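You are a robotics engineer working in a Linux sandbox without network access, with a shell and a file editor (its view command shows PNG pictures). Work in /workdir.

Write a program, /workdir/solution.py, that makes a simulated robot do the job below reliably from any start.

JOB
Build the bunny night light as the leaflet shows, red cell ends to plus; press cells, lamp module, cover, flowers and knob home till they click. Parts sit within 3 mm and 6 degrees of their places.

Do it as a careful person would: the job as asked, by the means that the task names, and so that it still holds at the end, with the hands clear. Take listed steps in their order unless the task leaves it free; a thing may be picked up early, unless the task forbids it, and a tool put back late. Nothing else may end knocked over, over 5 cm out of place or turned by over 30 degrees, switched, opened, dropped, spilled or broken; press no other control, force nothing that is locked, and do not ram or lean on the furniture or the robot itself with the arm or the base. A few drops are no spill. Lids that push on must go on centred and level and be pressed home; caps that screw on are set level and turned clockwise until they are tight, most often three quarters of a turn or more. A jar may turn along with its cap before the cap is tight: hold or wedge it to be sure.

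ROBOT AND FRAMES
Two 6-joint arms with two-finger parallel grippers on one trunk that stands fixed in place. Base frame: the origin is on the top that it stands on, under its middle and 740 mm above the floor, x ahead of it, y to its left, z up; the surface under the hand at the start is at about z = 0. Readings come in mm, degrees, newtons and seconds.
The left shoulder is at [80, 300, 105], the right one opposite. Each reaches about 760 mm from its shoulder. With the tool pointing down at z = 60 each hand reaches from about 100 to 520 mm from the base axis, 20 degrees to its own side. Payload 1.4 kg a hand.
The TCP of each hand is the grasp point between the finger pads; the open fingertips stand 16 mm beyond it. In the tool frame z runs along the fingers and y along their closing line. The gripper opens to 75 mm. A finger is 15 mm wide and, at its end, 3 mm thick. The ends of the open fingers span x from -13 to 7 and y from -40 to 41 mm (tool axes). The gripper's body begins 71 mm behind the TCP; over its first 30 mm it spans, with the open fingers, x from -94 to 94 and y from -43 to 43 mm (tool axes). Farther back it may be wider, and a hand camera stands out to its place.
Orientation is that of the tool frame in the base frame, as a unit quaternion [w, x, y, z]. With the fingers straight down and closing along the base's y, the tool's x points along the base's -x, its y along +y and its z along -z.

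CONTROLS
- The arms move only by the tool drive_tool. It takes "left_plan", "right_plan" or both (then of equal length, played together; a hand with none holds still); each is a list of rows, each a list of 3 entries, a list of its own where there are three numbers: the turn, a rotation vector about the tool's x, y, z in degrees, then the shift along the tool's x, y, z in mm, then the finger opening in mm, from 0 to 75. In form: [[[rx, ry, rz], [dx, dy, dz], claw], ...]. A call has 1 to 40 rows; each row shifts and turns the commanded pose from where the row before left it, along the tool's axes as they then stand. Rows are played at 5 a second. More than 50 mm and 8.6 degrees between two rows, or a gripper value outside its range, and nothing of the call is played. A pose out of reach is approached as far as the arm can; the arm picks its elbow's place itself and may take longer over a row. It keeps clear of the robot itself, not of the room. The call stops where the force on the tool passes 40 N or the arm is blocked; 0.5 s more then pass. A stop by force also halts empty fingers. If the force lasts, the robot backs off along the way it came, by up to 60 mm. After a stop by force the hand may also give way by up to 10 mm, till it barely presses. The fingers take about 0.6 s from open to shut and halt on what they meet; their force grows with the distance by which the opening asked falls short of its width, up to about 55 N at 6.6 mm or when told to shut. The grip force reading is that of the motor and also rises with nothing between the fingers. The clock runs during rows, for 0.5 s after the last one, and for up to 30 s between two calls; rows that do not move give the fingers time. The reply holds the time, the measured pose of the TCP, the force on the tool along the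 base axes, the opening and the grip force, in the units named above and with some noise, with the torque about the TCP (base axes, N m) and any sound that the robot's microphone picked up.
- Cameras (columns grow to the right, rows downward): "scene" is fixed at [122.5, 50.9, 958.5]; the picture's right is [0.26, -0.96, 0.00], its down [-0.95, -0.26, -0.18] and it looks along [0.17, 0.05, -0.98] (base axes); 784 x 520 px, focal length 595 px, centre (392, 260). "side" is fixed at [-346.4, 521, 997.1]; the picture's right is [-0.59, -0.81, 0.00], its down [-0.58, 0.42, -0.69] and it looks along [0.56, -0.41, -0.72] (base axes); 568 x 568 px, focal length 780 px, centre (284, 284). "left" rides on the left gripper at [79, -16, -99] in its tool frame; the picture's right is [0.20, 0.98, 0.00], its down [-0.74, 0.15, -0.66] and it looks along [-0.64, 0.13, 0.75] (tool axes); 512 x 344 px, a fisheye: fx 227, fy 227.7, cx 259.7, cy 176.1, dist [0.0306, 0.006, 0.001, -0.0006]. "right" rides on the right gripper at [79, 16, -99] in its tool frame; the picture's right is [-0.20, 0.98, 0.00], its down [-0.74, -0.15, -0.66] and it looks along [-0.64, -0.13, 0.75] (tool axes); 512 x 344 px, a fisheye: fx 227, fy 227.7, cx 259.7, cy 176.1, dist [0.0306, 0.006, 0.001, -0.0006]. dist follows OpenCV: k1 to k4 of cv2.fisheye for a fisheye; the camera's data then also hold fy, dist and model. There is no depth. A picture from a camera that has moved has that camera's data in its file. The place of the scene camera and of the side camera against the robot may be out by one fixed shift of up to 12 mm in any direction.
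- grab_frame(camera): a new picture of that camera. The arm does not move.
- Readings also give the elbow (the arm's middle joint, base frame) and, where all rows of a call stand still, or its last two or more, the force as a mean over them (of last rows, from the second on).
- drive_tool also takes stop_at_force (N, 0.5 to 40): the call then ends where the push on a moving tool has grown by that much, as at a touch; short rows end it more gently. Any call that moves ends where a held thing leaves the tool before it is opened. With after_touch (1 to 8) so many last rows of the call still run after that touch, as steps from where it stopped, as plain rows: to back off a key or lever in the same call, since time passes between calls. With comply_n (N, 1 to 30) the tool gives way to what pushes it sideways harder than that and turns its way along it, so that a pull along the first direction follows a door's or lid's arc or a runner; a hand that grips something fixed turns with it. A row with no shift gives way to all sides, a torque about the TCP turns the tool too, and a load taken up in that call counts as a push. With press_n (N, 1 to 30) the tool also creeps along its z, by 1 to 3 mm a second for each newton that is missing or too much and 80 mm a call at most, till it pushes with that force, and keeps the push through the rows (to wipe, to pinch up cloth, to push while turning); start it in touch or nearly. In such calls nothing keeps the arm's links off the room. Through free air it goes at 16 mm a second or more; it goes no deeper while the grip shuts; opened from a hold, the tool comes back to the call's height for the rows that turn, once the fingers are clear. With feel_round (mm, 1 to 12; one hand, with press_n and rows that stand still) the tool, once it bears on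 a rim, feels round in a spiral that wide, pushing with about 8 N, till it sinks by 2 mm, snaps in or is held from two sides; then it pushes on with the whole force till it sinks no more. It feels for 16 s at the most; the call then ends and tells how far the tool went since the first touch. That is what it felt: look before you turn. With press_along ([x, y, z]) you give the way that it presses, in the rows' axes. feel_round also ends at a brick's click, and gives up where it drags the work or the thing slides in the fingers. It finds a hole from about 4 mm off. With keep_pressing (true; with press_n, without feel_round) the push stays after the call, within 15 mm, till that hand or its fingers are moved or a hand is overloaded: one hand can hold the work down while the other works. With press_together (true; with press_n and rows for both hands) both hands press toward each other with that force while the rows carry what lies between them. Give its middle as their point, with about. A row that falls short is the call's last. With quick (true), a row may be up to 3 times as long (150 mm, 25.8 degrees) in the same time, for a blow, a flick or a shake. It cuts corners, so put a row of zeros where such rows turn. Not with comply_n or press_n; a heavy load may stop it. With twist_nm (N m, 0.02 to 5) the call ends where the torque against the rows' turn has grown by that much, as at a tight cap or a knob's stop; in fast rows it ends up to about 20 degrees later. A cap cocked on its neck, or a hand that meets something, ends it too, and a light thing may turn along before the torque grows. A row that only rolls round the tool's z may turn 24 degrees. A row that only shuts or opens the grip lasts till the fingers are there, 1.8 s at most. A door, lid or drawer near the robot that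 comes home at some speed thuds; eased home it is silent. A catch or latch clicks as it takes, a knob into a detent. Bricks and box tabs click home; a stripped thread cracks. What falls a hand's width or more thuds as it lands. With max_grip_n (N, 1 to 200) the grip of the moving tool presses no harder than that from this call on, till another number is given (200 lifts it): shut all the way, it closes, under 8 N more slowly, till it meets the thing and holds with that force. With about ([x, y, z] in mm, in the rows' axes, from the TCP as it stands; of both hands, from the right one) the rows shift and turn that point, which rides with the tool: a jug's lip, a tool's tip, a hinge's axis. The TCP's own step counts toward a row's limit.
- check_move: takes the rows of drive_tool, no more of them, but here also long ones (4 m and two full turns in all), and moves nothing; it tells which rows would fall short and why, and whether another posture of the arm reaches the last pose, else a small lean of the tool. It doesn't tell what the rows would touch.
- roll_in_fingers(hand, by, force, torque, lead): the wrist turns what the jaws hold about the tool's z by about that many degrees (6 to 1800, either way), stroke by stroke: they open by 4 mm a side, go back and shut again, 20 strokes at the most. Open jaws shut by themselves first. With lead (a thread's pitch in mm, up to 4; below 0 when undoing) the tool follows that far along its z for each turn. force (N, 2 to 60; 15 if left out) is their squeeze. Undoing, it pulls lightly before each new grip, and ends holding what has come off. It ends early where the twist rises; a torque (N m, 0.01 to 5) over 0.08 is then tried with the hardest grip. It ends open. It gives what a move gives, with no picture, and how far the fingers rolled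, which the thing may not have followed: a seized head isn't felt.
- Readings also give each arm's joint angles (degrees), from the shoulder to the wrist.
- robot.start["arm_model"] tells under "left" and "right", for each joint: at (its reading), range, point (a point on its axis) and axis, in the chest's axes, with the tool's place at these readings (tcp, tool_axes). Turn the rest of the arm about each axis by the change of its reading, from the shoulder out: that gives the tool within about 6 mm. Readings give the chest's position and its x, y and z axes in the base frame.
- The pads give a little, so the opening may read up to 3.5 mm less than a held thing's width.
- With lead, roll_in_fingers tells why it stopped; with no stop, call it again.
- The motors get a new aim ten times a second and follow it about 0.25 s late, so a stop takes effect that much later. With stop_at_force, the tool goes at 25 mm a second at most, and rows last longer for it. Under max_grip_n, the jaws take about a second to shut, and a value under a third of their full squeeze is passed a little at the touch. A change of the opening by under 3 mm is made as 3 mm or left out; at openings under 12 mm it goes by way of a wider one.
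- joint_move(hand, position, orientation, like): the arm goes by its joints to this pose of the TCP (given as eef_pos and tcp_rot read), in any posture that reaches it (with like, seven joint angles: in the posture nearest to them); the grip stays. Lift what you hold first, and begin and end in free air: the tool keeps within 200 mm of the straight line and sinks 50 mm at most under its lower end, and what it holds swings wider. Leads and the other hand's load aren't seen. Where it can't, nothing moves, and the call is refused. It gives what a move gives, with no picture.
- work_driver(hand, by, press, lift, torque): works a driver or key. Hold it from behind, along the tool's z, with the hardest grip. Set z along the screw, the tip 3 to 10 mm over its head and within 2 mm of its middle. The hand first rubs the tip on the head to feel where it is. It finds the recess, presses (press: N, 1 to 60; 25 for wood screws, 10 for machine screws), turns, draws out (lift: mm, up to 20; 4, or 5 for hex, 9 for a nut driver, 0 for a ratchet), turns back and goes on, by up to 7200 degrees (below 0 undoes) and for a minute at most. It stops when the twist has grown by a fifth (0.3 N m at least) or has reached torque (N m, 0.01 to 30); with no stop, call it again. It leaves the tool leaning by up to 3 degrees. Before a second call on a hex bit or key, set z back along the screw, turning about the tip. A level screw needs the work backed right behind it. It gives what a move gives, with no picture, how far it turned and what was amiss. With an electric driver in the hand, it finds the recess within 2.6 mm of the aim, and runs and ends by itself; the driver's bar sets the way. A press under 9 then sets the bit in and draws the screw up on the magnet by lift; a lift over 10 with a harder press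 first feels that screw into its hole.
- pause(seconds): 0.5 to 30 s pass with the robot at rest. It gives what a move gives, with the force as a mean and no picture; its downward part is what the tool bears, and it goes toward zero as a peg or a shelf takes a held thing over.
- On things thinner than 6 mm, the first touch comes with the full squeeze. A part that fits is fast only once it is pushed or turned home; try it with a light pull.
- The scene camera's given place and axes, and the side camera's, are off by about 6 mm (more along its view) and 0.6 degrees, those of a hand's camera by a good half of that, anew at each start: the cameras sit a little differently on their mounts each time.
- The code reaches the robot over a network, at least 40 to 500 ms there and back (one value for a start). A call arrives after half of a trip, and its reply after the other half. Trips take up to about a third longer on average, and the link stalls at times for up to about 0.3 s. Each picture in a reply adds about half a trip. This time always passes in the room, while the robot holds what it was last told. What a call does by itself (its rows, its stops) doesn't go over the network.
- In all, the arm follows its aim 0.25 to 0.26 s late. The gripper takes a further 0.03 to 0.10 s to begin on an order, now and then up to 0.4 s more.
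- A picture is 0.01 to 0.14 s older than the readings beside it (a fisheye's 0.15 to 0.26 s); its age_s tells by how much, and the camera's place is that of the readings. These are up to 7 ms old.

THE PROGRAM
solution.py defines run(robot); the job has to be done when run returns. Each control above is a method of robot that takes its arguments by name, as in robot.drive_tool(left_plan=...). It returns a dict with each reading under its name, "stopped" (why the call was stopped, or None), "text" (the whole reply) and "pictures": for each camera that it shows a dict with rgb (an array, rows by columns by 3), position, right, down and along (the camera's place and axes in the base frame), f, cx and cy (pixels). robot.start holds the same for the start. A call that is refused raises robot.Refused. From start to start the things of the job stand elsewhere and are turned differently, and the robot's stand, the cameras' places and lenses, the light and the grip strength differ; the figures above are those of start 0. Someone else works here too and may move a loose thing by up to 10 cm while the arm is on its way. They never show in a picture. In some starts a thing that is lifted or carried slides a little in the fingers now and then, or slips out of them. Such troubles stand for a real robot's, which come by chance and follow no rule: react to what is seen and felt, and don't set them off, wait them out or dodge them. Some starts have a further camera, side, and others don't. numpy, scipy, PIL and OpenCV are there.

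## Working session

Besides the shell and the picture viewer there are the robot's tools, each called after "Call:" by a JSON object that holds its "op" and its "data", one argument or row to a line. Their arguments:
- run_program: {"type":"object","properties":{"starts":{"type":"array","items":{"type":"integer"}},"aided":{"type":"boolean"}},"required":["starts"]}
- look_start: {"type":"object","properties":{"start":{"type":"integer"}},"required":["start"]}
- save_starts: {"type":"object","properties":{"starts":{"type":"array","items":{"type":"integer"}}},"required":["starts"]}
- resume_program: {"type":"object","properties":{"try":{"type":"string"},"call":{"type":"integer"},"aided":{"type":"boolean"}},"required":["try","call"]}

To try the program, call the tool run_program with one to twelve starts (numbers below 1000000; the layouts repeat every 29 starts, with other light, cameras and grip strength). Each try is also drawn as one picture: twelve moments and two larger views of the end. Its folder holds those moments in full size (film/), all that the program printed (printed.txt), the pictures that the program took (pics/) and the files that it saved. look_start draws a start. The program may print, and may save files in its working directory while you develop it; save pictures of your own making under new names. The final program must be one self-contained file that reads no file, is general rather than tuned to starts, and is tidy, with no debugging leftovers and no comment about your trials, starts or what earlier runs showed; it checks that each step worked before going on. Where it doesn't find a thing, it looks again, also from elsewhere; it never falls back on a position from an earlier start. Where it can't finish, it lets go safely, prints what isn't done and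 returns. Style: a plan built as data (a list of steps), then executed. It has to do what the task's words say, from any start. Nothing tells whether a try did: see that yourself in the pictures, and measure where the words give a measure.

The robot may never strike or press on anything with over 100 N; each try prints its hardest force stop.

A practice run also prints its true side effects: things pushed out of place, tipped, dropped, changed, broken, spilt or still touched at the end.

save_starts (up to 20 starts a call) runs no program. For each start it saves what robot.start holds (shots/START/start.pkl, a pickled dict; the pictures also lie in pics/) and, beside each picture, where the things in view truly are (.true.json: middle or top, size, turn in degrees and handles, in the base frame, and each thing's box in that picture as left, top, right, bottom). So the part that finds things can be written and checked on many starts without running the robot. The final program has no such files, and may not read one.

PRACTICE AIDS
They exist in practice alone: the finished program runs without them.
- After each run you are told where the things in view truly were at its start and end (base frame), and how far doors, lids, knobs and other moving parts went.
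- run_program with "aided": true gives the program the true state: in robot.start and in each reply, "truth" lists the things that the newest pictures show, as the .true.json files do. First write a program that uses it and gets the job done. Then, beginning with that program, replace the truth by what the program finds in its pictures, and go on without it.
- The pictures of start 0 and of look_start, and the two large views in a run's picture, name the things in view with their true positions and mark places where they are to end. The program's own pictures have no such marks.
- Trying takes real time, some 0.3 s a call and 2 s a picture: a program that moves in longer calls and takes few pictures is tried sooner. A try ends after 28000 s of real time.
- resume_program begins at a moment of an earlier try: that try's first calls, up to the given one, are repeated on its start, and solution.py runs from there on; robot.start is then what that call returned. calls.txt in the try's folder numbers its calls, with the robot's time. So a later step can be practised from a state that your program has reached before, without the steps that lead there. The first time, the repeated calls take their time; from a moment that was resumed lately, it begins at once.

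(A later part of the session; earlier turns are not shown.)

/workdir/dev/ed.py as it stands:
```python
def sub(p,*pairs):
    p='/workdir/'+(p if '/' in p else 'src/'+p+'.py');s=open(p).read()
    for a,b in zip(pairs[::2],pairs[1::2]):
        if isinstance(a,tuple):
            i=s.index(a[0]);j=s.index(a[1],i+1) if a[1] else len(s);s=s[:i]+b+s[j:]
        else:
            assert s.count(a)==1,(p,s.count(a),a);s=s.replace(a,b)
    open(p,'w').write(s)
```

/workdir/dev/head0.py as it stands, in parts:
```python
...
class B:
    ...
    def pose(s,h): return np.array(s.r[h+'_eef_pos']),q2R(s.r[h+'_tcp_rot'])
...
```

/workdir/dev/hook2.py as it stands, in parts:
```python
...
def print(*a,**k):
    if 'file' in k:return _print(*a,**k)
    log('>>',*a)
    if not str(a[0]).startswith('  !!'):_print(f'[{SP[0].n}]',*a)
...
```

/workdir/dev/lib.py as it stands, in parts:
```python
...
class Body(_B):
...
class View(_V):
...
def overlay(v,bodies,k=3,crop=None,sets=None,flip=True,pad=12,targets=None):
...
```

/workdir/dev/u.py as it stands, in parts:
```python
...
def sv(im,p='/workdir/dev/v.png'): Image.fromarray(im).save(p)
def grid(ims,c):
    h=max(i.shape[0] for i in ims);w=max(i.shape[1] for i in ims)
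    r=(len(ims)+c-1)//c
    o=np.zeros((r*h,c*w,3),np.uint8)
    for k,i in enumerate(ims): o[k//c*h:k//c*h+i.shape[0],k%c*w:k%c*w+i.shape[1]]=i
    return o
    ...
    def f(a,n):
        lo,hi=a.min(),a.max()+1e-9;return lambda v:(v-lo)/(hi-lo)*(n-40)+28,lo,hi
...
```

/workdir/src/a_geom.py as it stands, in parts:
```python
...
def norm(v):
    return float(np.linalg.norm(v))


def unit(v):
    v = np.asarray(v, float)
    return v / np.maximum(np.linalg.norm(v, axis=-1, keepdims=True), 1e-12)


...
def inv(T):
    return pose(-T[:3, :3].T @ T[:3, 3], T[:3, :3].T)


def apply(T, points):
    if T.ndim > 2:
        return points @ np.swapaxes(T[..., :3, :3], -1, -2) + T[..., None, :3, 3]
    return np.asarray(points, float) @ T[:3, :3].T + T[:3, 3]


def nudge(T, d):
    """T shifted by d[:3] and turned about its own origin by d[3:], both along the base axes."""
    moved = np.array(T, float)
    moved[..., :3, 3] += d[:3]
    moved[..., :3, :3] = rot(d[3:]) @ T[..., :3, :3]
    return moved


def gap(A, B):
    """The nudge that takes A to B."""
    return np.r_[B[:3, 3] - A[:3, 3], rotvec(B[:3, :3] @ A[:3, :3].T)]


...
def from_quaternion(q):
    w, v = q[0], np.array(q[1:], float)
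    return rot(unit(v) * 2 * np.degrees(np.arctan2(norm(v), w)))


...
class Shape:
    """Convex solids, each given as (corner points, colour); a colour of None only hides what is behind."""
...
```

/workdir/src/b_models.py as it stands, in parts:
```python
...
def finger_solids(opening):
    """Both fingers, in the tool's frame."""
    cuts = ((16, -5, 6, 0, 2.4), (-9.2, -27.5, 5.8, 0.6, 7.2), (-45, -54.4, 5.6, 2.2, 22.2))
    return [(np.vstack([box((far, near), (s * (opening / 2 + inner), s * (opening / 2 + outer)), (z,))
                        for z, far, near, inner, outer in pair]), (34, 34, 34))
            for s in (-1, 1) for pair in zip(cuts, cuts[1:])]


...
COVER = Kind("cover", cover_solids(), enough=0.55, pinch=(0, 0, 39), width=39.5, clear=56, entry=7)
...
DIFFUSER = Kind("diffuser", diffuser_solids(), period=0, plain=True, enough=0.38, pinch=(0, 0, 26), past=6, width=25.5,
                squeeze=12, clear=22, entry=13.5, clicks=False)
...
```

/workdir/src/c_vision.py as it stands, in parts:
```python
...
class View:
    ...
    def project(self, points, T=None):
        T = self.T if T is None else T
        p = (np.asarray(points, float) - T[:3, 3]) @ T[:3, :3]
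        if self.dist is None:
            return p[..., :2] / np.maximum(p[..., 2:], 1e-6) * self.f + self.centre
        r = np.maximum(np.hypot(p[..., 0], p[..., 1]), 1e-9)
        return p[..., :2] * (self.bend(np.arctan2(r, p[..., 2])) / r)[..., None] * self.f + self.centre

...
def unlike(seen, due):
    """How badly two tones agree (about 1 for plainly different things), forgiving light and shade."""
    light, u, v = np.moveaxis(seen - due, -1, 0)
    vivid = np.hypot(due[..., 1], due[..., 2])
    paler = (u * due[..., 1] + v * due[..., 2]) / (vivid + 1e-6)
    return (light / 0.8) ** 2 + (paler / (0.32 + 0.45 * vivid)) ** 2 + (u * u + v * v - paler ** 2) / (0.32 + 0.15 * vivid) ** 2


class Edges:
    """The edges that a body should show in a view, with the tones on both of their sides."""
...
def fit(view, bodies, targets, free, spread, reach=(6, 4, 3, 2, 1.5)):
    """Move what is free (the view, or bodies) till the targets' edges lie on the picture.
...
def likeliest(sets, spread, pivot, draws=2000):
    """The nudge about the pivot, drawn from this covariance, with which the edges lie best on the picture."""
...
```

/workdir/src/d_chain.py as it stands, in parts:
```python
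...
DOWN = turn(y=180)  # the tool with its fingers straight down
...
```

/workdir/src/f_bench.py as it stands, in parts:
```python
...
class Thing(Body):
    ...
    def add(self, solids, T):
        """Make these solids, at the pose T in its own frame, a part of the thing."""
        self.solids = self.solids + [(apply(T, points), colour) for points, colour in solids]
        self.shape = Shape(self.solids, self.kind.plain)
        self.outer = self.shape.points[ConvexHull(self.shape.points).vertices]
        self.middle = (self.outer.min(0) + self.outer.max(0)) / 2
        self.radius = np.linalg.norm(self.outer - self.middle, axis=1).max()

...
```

```bash
cd /workdir/dev && ls -la --time-style=full-iso ../runs/016_start3 | tail -5; cat >> lib.py <<'E'
_sh=shots
@functools.lru_cache
def shots(run):
    L=_sh(run)
    for v in L.get('views',[]) if isinstance(L,dict) else []:
        if isinstance(v,dict) and v['pic']['rgb'].ndim<3:v['pic']['rgb']=cv2.imdecode(v['pic']['rgb'],1)
    return L
KN={k.name:k for k in globals().copy().values() if isinstance(k,Kind)}
def scene(run,i):
    s=shots(run)['views'][i];v=View(s['pic']);v.T=v.prior=s['T'];th=[]
    for n,T,seen,edges,sol in s['things']:
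        t=Thing(KN[n]);t.T=t.prior=T
        if sol:t.solids=[];t.add(sol,np.eye(4))
        th.append(t)
    a=s['arms'].get(s['cam'])
    if a:
        v.screens=[(Shape([(p,None) for p,_ in finger_solids(a['width'])]),inv(a['mount']))]
        if a['load']:t=Thing(KN[a['load']]);t.T=t.prior=a['T']@a['grip'];th.append(t)
    return v,th,s
E
cat > sh.py <<'E'
from lib import *
# sh.py run i[:name] ...   whole picture, or a crop round the named thing
run=sys.argv[1];ims=[]
for a in sys.argv[2:]:
    i,_,n=a.partition(':');v,th,s=scene(run,int(i));raw=n.endswith('!');n=n.rstrip('!')
    if n:
        c=[t for t in s['truth'] or [] if n in t['name']] ;c=[(np.array(t['centre']),max(t['size'])) for t in c] or [(apply(t.T,t.middle),2*t.radius) for t in th if n in t.name]
        ref=s['arms'][s['cam']]['T'][:3,3] if s['cam'] in s['arms'] else np.zeros(3);p,r=min(c,key=lambda c:norm(c[0]-ref))
        u=v.project(p);w=max(r*.9*v.f[0]/norm(p-v.T[:3,3]),24);k=int(np.ceil(190/w));crop=tuple(int(max(x,0)) for x in(*(u-w),*(u+w)))
        im=overlay(v,[] if raw else th,k,crop=crop);f=380/max(im.shape);im=cv2.resize(im,None,fx=f,fy=f,interpolation=cv2.INTER_AREA)
    else:im=cv2.resize(overlay(v,[] if raw else th,4,crop=(0,0,*v.size)),None,fx=.3,fy=.3,interpolation=cv2.INTER_AREA)
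    cv2.putText(im,a,(3,14),0,.5,(255,0,0));ims.append(im)
sv(grid(ims,min(len(ims),4 if max(i.shape[1] for i in ims)<400 else 2)))
E
python sh.py 016_start1 21 22; cat > t.py <<'E'
from lib import *
for i in(21,22,23,24,34,35,36):
    v,th,s=scene('016_start1',i);c=th[-1];print(i,c.T[:3,3],apply(c.T,c.outer)[:,2].min().round(1),s['arms']['left']['q'],[t['foot_top_z'] for t in s['truth'] if 'green' in t['name']])
E
python t.py; sed -n 91,97p ../runs/016_start1/calls.txt
```

```text
-rw-r--r--  1 agent agent   12742 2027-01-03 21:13:03.904576799 +0000 log.txt
drwxr-xr-x  2 agent agent    4096 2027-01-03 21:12:58.908576589 +0000 pics
-rw-r--r--  1 agent agent     273 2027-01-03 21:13:03.904576799 +0000 printed.txt
-rw-r--r--  1 agent agent 4561881 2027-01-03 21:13:03.916576800 +0000 shots.pkl
-rw-r--r--  1 agent agent   81250 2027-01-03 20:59:52.268040570 +0000 solution.py
21 [331.51 158.6   58.99] 57.1 [25.2  20.28 85.19 77.72 89.08 10.92] [[57.0, 107.0]]
22 [300.66  45.61  67.25] 63.2 [41.1  25.25 76.01 78.38 86.79 26.86] [[63.0, 116.0]]
23 [298.07  94.48  77.21] 74.6 [35.08 17.68 84.17 78.37 87.72 27.97] [[74.0, 125.0]]
24 [284.13   4.19  68.76] 68.4 [47.48 31.06 66.8  83.38 89.13 40.59] [[68.0, 114.0]]
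34 [188.42 -29.16  73.7 ] 73.4 [67.46 27.59 69.29 82.32 89.02  0.31] [[73.0, 119.0]]
35 [281.89   6.02  65.84] 65.7 [ 53.44  31.57  64.52  83.29  88.64 -13.55] [[65.0, 112.0]]
36 [281.48   6.27  70.94] 70.8 [ 53.43  31.81  62.99  84.69  88.6  -13.46] [[71.0, 117.0]]
91 233.8 s drive_tool
92 234.0 s grab_frame
93 238.8 s drive_tool
94 241.3 s drive_tool
95 243.8 s drive_tool
96 244.0 s grab_frame
97 248.6 s drive_tool
```

View /workdir/dev/v.png

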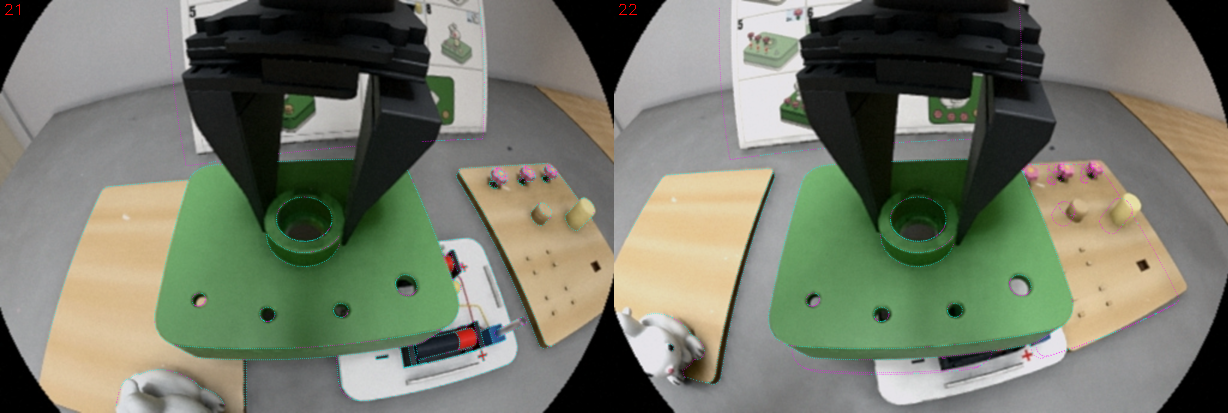

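```bash
cd /workdir/dev && cat > t.py <<'E'
from lib import *
ims=[]
for run,ii in(('016_start1',(17,20,29,32)),('016_start3',(38,41))):
  for i in ii:
    v,th,s=scene(run,i);a=s['arms'][s['cam']];v.screens=[];f=Body(Shape(finger_solids(a['width']),True),a['T'])
    if i in(20,):ims.append(cv2.resize(overlay(v,[f]+th,3,targets=[f,[t for t in th if t.kind is COVER][0]]),(560,420),interpolation=cv2.INTER_AREA))
    if run[-1]=='3':ims.append(cv2.resize(overlay(v,th,6,targets=[t for t in th if t.kind is DIFFUSER]),(380,420),interpolation=cv2.INTER_AREA))
    sp=np.diag([4.5,3,4.5,.3,.3,.3])**2;v.T=nudge(v.T,-likeliest([Edges(v,f,[f])],sp,v.T[:3,3]));fit(v,[f],[f],[v],sp,(3,2,1.5))
    print(i,a['mount'][:3,3],(inv(a['T'])@v.T)[:3,3],round(f.seen,2),a['width'],a['T'][:3,3],a['q'])
sv(np.hstack(ims))
E
python t.py; grep "PICK left" ../runs/016*/log.txt | cut -c1-150; grep "picked" ../runs/016*/log.txt | cut -c1-150
```

```text
17 [ 80.12 -15.23 -98.46] [ 78.45 -14.79 -94.82] 0.43 63.0 [395.38 298.78  79.08] [  1.85  26.29  84.23  71.57  89.84 -11.82]
20 [ 80.12 -15.23 -98.46] [ 78.54 -14.82 -94.84] 0.43 63.0 [395.1  298.35  62.46] [  1.77  26.3   88.07  67.16  89.67 -11.79]
29 [ 80.12 -15.23 -98.46] [ 78.58 -14.8  -95.02] 0.48 63.2 [340.96 289.26  84.7 ] [  9.21   8.65 105.88  67.4   88.89 -60.45]
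32 [ 80.12 -15.23 -98.46] [ 78.62 -14.8  -95.06] 0.4 63.2 [342.09 288.9   62.32] [  9.84   9.92 109.92  61.91  90.05 -59.63]
38 [ 76.78  15.56 -95.89] [ 76.48  15.86 -94.94] 0.76 46.2 [ 307.04 -296.45   69.71] [  0.11   7.11 110.25  64.25  88.96   0.44]
41 [ 76.78  15.56 -95.89] [ 76.62  15.74 -95.25] 0.73 46.2 [ 304.91 -297.91   45.54] [  2.63   7.59 115.36  58.28  89.32 -14.51]
../runs/016_start1/log.txt: 71  183.0 PICK left effort 6 tool [ 0.  0. -1.] cover [391.5 300.6  32. ] y-91 t0 TRUE [395 299  32] y-91 t0
../runs/016_start1/log.txt:128  323.4 PICK left effort 10 tool [ 0. -0. -1.] cover [341.7 289.   32. ] y-88 t0 TRUE [341 288  32] y-87 t0
../runs/016_start1/log.txt:286  717.8 PICK left effort 8 tool [ 0.  0. -1.] knob [278.4 131.    8.5] y-140 t0 TRUE [282 127   9] y134 t0
../runs/016_start1/log.txt:338  848.6 PICK left effort 5 tool [-0.  0. -1.] bunny [243.8 250.7  47.6] y57 t0 TRUE [245 249  47] y56 t0
../runs/016_start1/log.txt:383  966.4 PICK left effort 6 tool [ 0.  0. -1.] bunny [295.5 149.   38.5] y37 t0 TRUE [295 151  38] y36 t0
../runs/016_start3/log.txt: 67  169.8 PICK left effort 7 tool [ 0.  0. -1.] cover [400.7 154.3  32. ] y-100 t0 TRUE [400 151  32] y-100 t0
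../runs/016_start1/log.txt: 13   44.5   picked w 12.8 grip err [ 0.   0.  -0.8  0.   0.2  0.4]
../runs/016_start1/log.txt: 36   96.2   picked w 12.8 grip err [-0.4  0.   0.5 -0.1  0.1 -0.2]
../runs/016_start1/log.txt: 53  136.0   picked w 14.5 grip err [ 0.5 -0.   0.2  0.1 -0.1 -0.3]
../runs/016_start1/log.txt: 90  229.7   picked w 38.2 grip err [ 0.5 -0.2  3.4  0.2  0.3  0. ]
../runs/016_start1/log.txt:144  356.8   picked w 38.2 grip err [ 0.4 -0.2  3.3  0.3  0.2 -0. ]
../runs/016_start1/log.txt:176  443.8   picked w 21.0 grip err [ 0.1  0.1 -0.3 -0.4 -0.   0. ]
../runs/016_start1/log.txt:200  505.1   picked w 21.0 grip err [-0.3 -0.   0.2  0.1  0.1  0.2]
../runs/016_start1/log.txt:228  571.9   picked w 20.5 grip err [ 0.6 -0.   2.5  0.1 -0.1 -0.1]
../runs/016_start1/log.txt:256  644.6   picked w 20.8 grip err [ 0.1  0.  -0.4 -0.1  0.2  1.5]
../runs/016_start1/log.txt:296  743.7   picked w 20.5 grip err [-1.1  0.   1.  -0.2  0.1 -1.2]
../runs/016_start1/log.txt:322  810.2   picked w 25.0 grip err [ 0.2 -0.  -1.   0.1  0.   0.4]
../runs/016_start1/log.txt:345  871.6   picked w 42.8 grip err [-0.7  0.   0.4 -0.1 -0.3  0.3]
../runs/016_start1/log.txt:389  978.7   picked w 42.8 grip err [-0.9 -0.   0.   0.1 -0.2 -0.4]
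../runs/016_start3/log.txt: 14   48.5   picked w 12.9 grip err [ 0.5 -0.   0.5  0.1  0.1  0.3]
../runs/016_start3/log.txt: 37  100.5   picked w 12.9 grip err [-0.1  0.  -0.2 -0.   0.1 -0.1]
../runs/016_start3/log.txt: 54  138.8   picked w 14.6 grip err [-0.5 -0.1 -0.7  0.2  0.   0.4]
../runs/016_start3/log.txt: 74  192.2   picked w 39.3 grip err [-1.  -0.1 -0.8  0.1 -0.2 -0. ]
../runs/016_start3/log.txt:101  264.5   picked w 21.1 grip err [ 0.2 -0.  -1.8  0.1 -0.1  0.1]
../runs/016_start3/log.txt:120  310.9   picked w 21.1 grip err [-0.4 -0.   0.1  0.1 -0.1 -0.2]
../runs/016_start3/log.txt:140  356.1   picked w 21.1 grip err [ 0.3 -0.  -0.3  0.1  0.  -0.3]
../runs/016_start3/log.txt:158  398.9   picked w 20.4 grip err [ 0.7 -0.  -0.2  0.   0.   0. ]
```

View /workdir/dev/v.png

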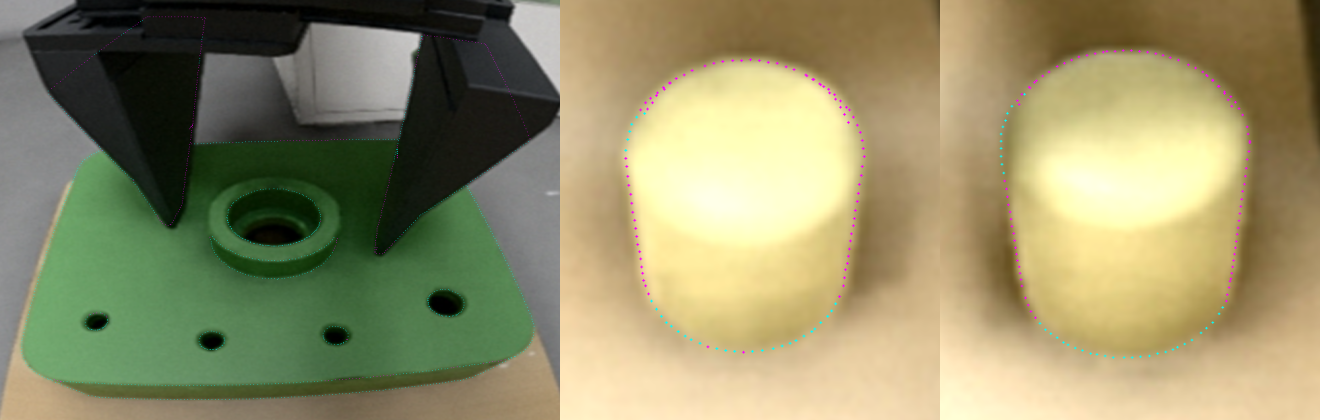

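```bash
cd /workdir/dev && python - <<'E'
from ed import sub
sub('c_vision','''        step, want = after - before, unit(self.tones[1] - self.tones[0])[:, None]
''','''        step, due = after - before, (self.tones[1] - self.tones[0])[:, None]
        want = unit(np.clip(step, due - (SHADE, 0, 0), due + (SHADE, 0, 0)))
''',"for seen, due in zip((before, after), self.tones))","for seen, side in zip((before, after), self.tones))","sum(np.nan_to_num(unlike(seen, due))","sum(np.nan_to_num(unlike(seen, side))",
'''about proportional
''','''about proportional
SHADE = 0.35  # light and shade can change the step in brightness at an edge by this much
''')
sub('b_models','(215, 205, 130)','(230, 220, 145)')
E
cat > t.py <<'E'
from det1 import *
ims=[];o=[]
def fing(pic,width,mount,sp,draws=6000):
    v=View(pic);f=Body(Shape(finger_solids(width),True),DOWN);v.T=v.prior=DOWN@mount;sp=np.diag(sp)**2
    v.T=nudge(v.T,-likeliest([Edges(v,f,[f])],sp,v.T[:3,3],draws));I=fit(v,[f],[f],[v],sp,(3,2,2,1.5,1.5));return v,f,gap(mount,inv(DOWN)@v.T),np.sqrt(np.diag(np.linalg.inv(I+np.linalg.inv(sp))))
for n in range(29):
    st=pickle.load(open(f'../shots/{n}/start.pkl','rb'))
    for h in('left','right'):
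        m=inv(pose(st[h+'_eef_pos'],from_quaternion(st[h+'_tcp_rot'])))@View(st['pictures'][h]).T
        v,f,d,sd=fing(st['pictures'][h],st[h+'_opening'],m,[4.5,3,4.5,.4,.4,.4]);o.append(np.r_[d,f.seen])
        if n in(1,3):print(n,h,m[:3,3],d,round(f.seen,2),sd,st[h+'_opening'],st['pictures'][h]['f'])
        if n==1 and h=='left':ims.append(overlay(v,[f],4));M=m
print(np.mean(o,0),np.std(o,0),np.sort(np.array(o)[:,6])[:12])
for i in(17,20,21,22):
    s=shots('016_start1')['views'][i];v,f,d,sd=fing(s['pic'],s['arms']['left']['width'],M,[6,3,6,.5,.5,.5]);print(i,s['arms']['left']['width'],d,f.seen)
    if i==17:ims.append(overlay(v,[f],4))
sv(grid([np.uint8(255*(i/255.)**.6) for i in ims],2))
E
python t.py
```

```text
1 left [ 79.29 -17.8  -99.91] [ 2.56  1.87 -1.8  -0.27 -0.2  -0.14] 0.71 [0.37 0.79 0.49 0.17 0.25 0.28] 75.0 227.0
1 right [  80.04   16.04 -100.3 ] [-7.54 -0.93  9.94 -0.15 -0.22  0.24] 0.81 [0.31 0.71 0.36 0.18 0.22 0.26] 75.0 227.0
3 left [  79.38  -17.39 -100.1 ] [-3.62  1.04  3.17 -0.62 -0.04  0.03] 0.71 [0.31 0.74 0.37 0.17 0.21 0.27] 75.0 227.0
3 right [  79.59   15.86 -100.33] [-2.79 -0.19  4.57  0.14 -0.2   0.11] 0.73 [0.33 0.74 0.46 0.18 0.24 0.27] 75.0 227.0
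[-1.22  0.67  2.4  -0.07 -0.21 -0.04  0.75] [3.28 1.63 3.57 0.25 0.11 0.15 0.04] [0.67 0.7  0.7  0.7  0.7  0.7  0.71 0.71 0.71 0.71 0.71 0.72]
17 63.0 [ 2.05  1.64 -1.29 -0.36 -0.01 -0.25] 0.670995670995671
20 63.0 [0.86 2.98 1.26 0.23 0.17 0.08] 0.4957983193277311
21 38.2 [-1.29  3.72  4.84  0.16  0.32  0.26] 0.578125
22 38.2 [-1.24  2.14  4.64 -0.7   0.27 -0.28] 0.5155038759689923Traceback (most recent call last):
  File "<stdin>", line 2, in <module>
  File "/workdir/dev/ed.py", line 7, in sub
    assert s.count(a)==1,(p,s.count(a),a);s=s.replace(a,b)
           ^^^^^^^^^^^^^
AssertionError: ('/workdir/src/c_vision.py', 0, 'sum(np.nan_to_num(unlike(seen, due))')
```

View /workdir/dev/v.png

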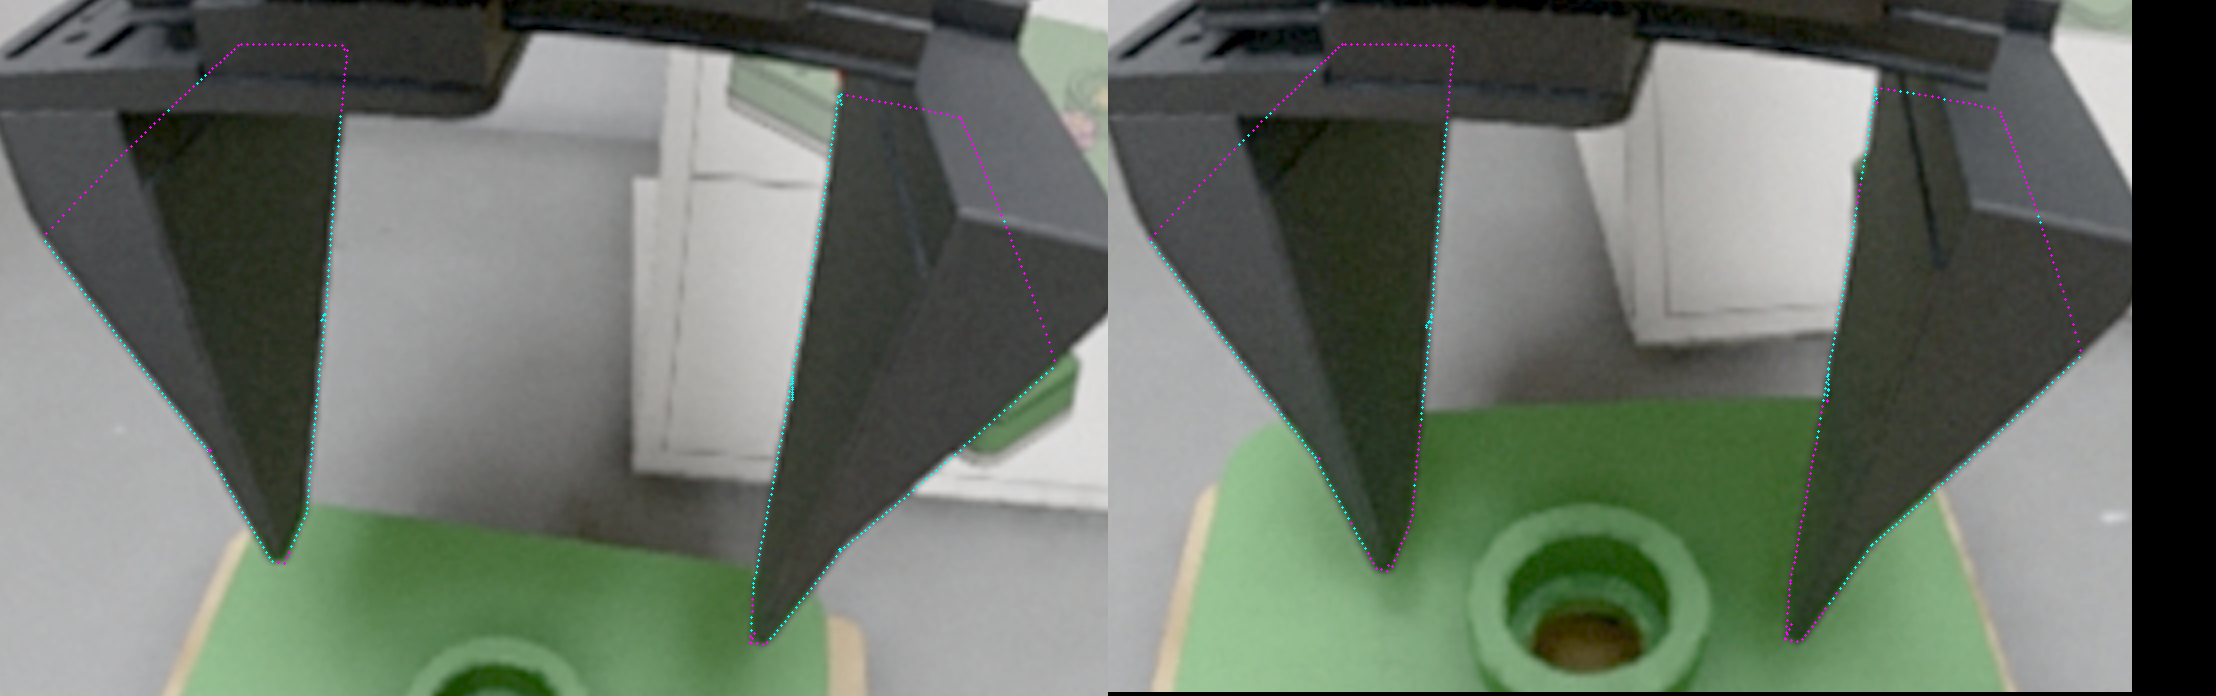

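```bash
cd /workdir/dev && python - <<'E'
from ed import sub
sub('c_vision','''        step, want = after - before, unit(self.tones[1] - self.tones[0])[:, None]
''','''        step, want = after - before, (self.tones[1] - self.tones[0])[:, None]
        want = unit(np.clip(step, want - (SHADE, 0, 0), want + (SHADE, 0, 0)))
''','''about proportional
''','''about proportional
SHADE = 0.35  # light and shade can change the step in brightness at an edge by this much
''')
from lib import *
for r in('016_start1','016_start3'):print({h:a['mount'][:3,3] for h,a in shots(r)['views'][-1]['arms'].items()})
E
cat fing3.py | head -30; cd ..; awk '$1>=254 && $1<=308 || $1>=320 && $1<=378|| $1>=390' runs/016_start1/log.txt | grep -v "find\|picked" | sed -E 's/ (fitt|mat|flow|diff|bunn|knob)[0-9]+//g; s/ j \[[^]]*\]//; s/ +/ /g' | cut -c1-150
```

```text
{'left': array([ 80.12, -15.23, -98.46]), 'right': array([ 72.5 ,  15.04, -90.55])}
{'left': array([ 75.85, -16.1 , -96.98]), 'right': array([ 76.78,  15.56, -95.89])}
from fing import *
from scipy.optimize import least_squares
S=shots('006');D=[];TP=[]
def sd(pts,poly):
    a=poly;b=np.roll(poly,-1,0);d=b-a
    t=np.clip(((pts[:,None]-a)*d).sum(-1)/(d*d).sum(-1).clip(1e-9),0,1);dist=np.linalg.norm(a+t[...,None]*d-pts[:,None],axis=-1).min(1)
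    cr=d[:,0]*(pts[:,None,1]-a[:,1])-d[:,1]*(pts[:,None,0]-a[:,0]);ins=(cr>0).all(1)|(cr<0).all(1)
    return np.where(ins,-dist,dist)
def polys(P,o,v,T):
    out=[]
    for pts,_ in finger(P,o):
        p=v.project(apply(DOWN,pts),T);out.append(p[ConvexHull(p).vertices])
    return out
P=dict(l0=-4,h0=7,t0=1.6,zk=-8,l1=-24,h1=5,t1=6.5,l2=-52,h2=4,t2=21,i0=0,i1=0.3,i2=2)
exec(open('t.py').read().split('S=shots')[0])
M0={'right':[3.4,-3,-3],'left':[-.5,2.2,1]}
for h in('right','left'):
    for o in(75,60,45,30,15,0):
        s=S[f'own{h[0]}{o}'];v=toolview(s['pic'],s['read'],h);op=s['read'][h+'_opening']
        g=up(v.rgb.max(2),4);m=(g<95).astype('u1');c=np.vstack([x[:,0] for x in cv2.findContours(m,cv2.RETR_LIST,cv2.CHAIN_APPROX_NONE)[0]]);c=(c+.5)/4-.5
        d=np.min([sd(c,p) for p in polys(P,op,v,pose(M0[h])@v.T)],0)
        bright=sample(cv2.dilate(v.rgb.max(2),np.ones((5,5))),c)[:,0]>140
        k=(np.abs(d)<7)&(c[:,1]<215)&bright;c=c[k];c=c[(np.random.rand(len(c))<np.where(c[:,1]<170,.5,.12))];D.append((h,op,v,c));TP+=[(h,v,sg*op/2,sg,tipof(v,op,sg)[0]) for sg in(-1,1) if op>5]
names=[k for k in P if k not in('h0','i0')]
def res(x):
    Q=dict(P,**dict(zip(names,x)));M={'right':x[-6:-3],'left':x[-3:]}
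    return np.concatenate([np.min([sd(c,p) for p in polys(Q,op,v,pose(M[h])@v.T)],0) for h,op,v,c in D]+[(x-x0)/8]+[v.project(apply(DOWN,[Q['h0'],y+sg*Q['t0']/2,16]),pose(M[h])@v.T)-t for h,v,y,sg,t in TP]*12)
x0=np.r_[[P[k] for k in names],M0['right'],M0['left']]
r=least_squares(res,x0,loss='cauchy',f_scale=1.,max_nfev=30,diff_step=1e-3);r=least_squares(res,r.x,loss='cauchy',f_scale=.4,max_nfev=30,diff_step=1e-3)
Q=dict(P,**dict(zip(names,r.x.round(2).tolist())));print(Q,r.x[-6:],np.median(np.abs(r.fun)));M={'right':r.x[-6:-3],'left':r.x[-3:]}
254 641.6 look#58 r base22 
256 644.6 INSERT base [282.9 6.6 29. ] y-85 t0 TRUE [283 7 29] y-85 t0
258 650.6 look#59 r base74 | held 0.74/50 ERR [0.5 0. 1.2] y0 t1/1
260 654.4 look#60 r base77 | held 0.65/49 ERR [ 0.4 -0.5 0.5] y0 t0/1
263 663.1 rest 0.2 off [-0.2 -1. 11.2] ang [-0.2 -0.1 -0.1] F [-0.6, 0.4, 2.0] w 20.8
266 669.2 press False off [-1.5 -1.9 -3.7] ang [-1.1 0.2 -0. ] F [1.1, -0.5, 26.3] w 20.2
271 679.5 look#61 r base76 | held 0.26/43 ERR [ 0.8 0.4 -5.3] y0 t0/18
274 688.3 rest -3.6 off [-0.3 -2.5 7.4] ang [-0.7 0.1 0.2] F [-0.7, 0.2, -1.8] w 20.2
277 694.3 press False off [-1.6 -4.1 -0.3] ang [-1.2 -0.2 0.5] F [-1.2, -0.5, 29.5] w 20.2
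278 697.0 >> knob: the knob would not go home
279 698.6 SET DOWN [278.4 131. 0. ] 0.0
281 706.1 look#62 r base75 | held 0.45/44 ERR [ 3. 0.6 -2. ] y0 t1/17 GRIP [-1.9 0. -3.5 -0. -0.4 -0. ]
284 715.0 rest 0.0 off [ 25.2 173.2 -47. ] ang [ 0.1 0.9 155.4] F [-1.1, -0.3, 1.6] w 20.2
286 717.8 PICK left effort 8 tool [ 0. 0. -1.] knob [278.4 131. 8.5] y-140 t0 TRUE [282 127 9] y134 t0
290 734.2 look#63 l base85 
292 737.3 look#64 l base83 
294 740.7 look#65 l base80 
296 743.7 INSERT base [282.8 6.9 29. ] y-85 t0 TRUE [283 7 29] y-85 t0
298 750.1 look#66 l base78 | held 0.62/42 ERR [ 1.2 -0.2 0.6] y0 t0/0
300 753.8 look#67 l base75 | held 0.67/43 ERR [1. 0.3 0.4] y0 t0/0
303 762.6 rest -5.2 off [0.9 0.2 5.8] ang [ 0.4 -0.2 0.3] F [-0.3, 0.3, 0.0] w 20.5
304 766.1 >> !! 304 766.1 ['heard: snap']
304 766.1 press True off [ 1.7 0. -0.7] ang [ 0.2 -0.6 0.2] F [0.1, 0.4, 10.8] w 20.5
305 769.1 rest 0.7 off [ 1.4 -0.1 0.8] ang [-0.2 -0.4 0.3] F [0.1, -0.6, 3.8] w 20.2
307 771.6 DONE knob [252.7 -43.8 55.5] y155 t0 TRUE [253 -44 56] y65 t0 | base [282.8 6.9 29. ] y-85 t0 TRUE [283 7 29] y-85 t0
307 771.6 PICK right effort 4 tool [ 0. 0. -1.] diffuser [ 360.3 -208. 26.5] y1 t0 TRUE [ 360 -207 27] y-83 t0
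320 806.1 look#71 r 
322 810.2 INSERT base [282.9 6.9 29. ] y-85 t0 TRUE [283 7 29] y-85 t0
325 822.1 look#72 r base76 | held 0.84/45 ERR [-0.5 0.1 0.1] y0 t0/1
327 825.7 look#73 r base70 | held 0.81/47 ERR [0.2 0.7 0.5] y0 t0/1
330 834.6 rest -4.3 off [-1.1 -0. 9.2] ang [-0.3 0.6 0.1] F [-1.0, 0.3, -0.1] w 25.0
332 839.0 rest -4.9 off [-1.5 -0.3 2.6] ang [-0.2 0.6 0.1] F [0.0, -0.4, -0.4] w 25.0
334 843.3 rest 0.0 off [-1.6 -0.3 0. ] ang [ 0.1 0.4 -0. ] F [-0.2, 0.5, 1.3] w 25.0
335 845.8 rest -0.0 off [-1.2 -0.4 -0. ] ang [-0.1 0.3 -0.3] F [-0.1, 0.0, 1.9] w 25.0
338 848.6 look#74 r base67 
338 848.6 DONE diffuser [283. 7.1 63.6] y-175 t0 TRUE [282 6 64] y100 t0 | base [283. 7. 29.1] y-85 t0 TRUE [283 7 29] y-85 t0
338 848.6 PICK left effort 5 tool [-0. 0. -1.] bunny [243.8 250.7 47.6] y57 t0 TRUE [245 249 47] y56 t0
341 862.5 look#75 l 
343 867.0 look#76 l 
345 871.6 INSERT base [283.1 7.2 29.1] y-85 t0 TRUE [283 7 29] y-85 t0
347 880.3 look#77 l base82 | held 0.82/100 ERR [-0.1 -0.1 0.5] y-1 t0/0
351 888.5 look#78 l base79 | held 0.76/108 ERR [-0.5 0.1 0.5] y-1 t0/0
354 897.6 rest -3.2 off [ 0.7 -1.2 17.8] ang [ 0.1 0.2 -0.3] F [0.8, -1.1, -0.3] w 42.8
356 902.1 rest -4.5 off [ 0.5 0.5 10.5] ang [ 0.1 0.4 -0. ] F [-1.1, 1.0, -0.4] w 42.8
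358 906.4 rest 7.3 off [-0.9 1.8 7.3] ang [-0.2 0. 0.1] F [-0.2, 0.2, 1.5] w 42.8
363 915.6 look#79 l base81 | held 0.76/103 ERR [-0.6 -0.8 -0.1] y-1 t0/0
367 923.8 look#80 l base78 | held 0.74/101 ERR [-0.5 -0.9 0.8] y-1 t0/1
370 933.2 rest -6.0 off [-0.9 1.3 14.9] ang [0.9 0.8 0. ] F [-0.1, -0.2, -0.6] w 42.8
372 937.7 rest -2.9 off [-0.4 1.1 12.1] ang [0.4 0.2 0. ] F [0.7, 0.6, 0.5] w 42.8
374 942.2 rest 11.6 off [ 0.5 0.7 11.6] ang [-0.5 -0.6 -0. ] F [-0.7, -0.6, 8.3] w 42.8
375 943.6 >> bunny: the bunny would not go home
376 945.1 SET DOWN [303.1 155.2 0. ] 0.0
378 953.7 look#81 l base83 | held 0.68/107 ERR [ 0.2 -0.1 -0. ] y-1 t1/2
391 987.4 look#84 l base82 | held 0.77/100 ERR [ 0.3 -0.8 0.3] y-0 t0/0
393 990.7 look#85 l base82 | held 0.76/99 ERR [-0.6 -0.2 -0.1] y-0 t0/0
395 997.0 rest -4.6 off [-0.8 -0. 16.4] ang [0.5 0.5 0. ] F [-1.5, 0.7, -0.6] w 42.8
397 1001.4 rest 1.0 off [ 0.4 -0.9 16. ] ang [-0.1 -0. -0.3] F [0.9, -0.7, 1.8] w 42.8
399 1005.8 rest 0.2 off [ 0.1 -0.6 0.2] ang [-0. -0. -0.1] F [0.6, -1.1, 2.5] w 42.8
400 1008.3 rest 0.2 off [ 0. -0.6 0.2] ang [-0.1 -0.1 -0.3] F [0.0, -0.8, 2.6] w 42.8
403 1012.2 look#86 l base86 
403 1012.2 DONE bunny [281.7 16.7 98.1] y-85 t0 TRUE [281 16 98] y-85 t0 | base [283. 6.8 29.1] y-85 t0 TRUE [283 7 29] y-85 t0
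404 1020.9 >> The night light is built.
404 1020.9 cpu 72.405260639
```

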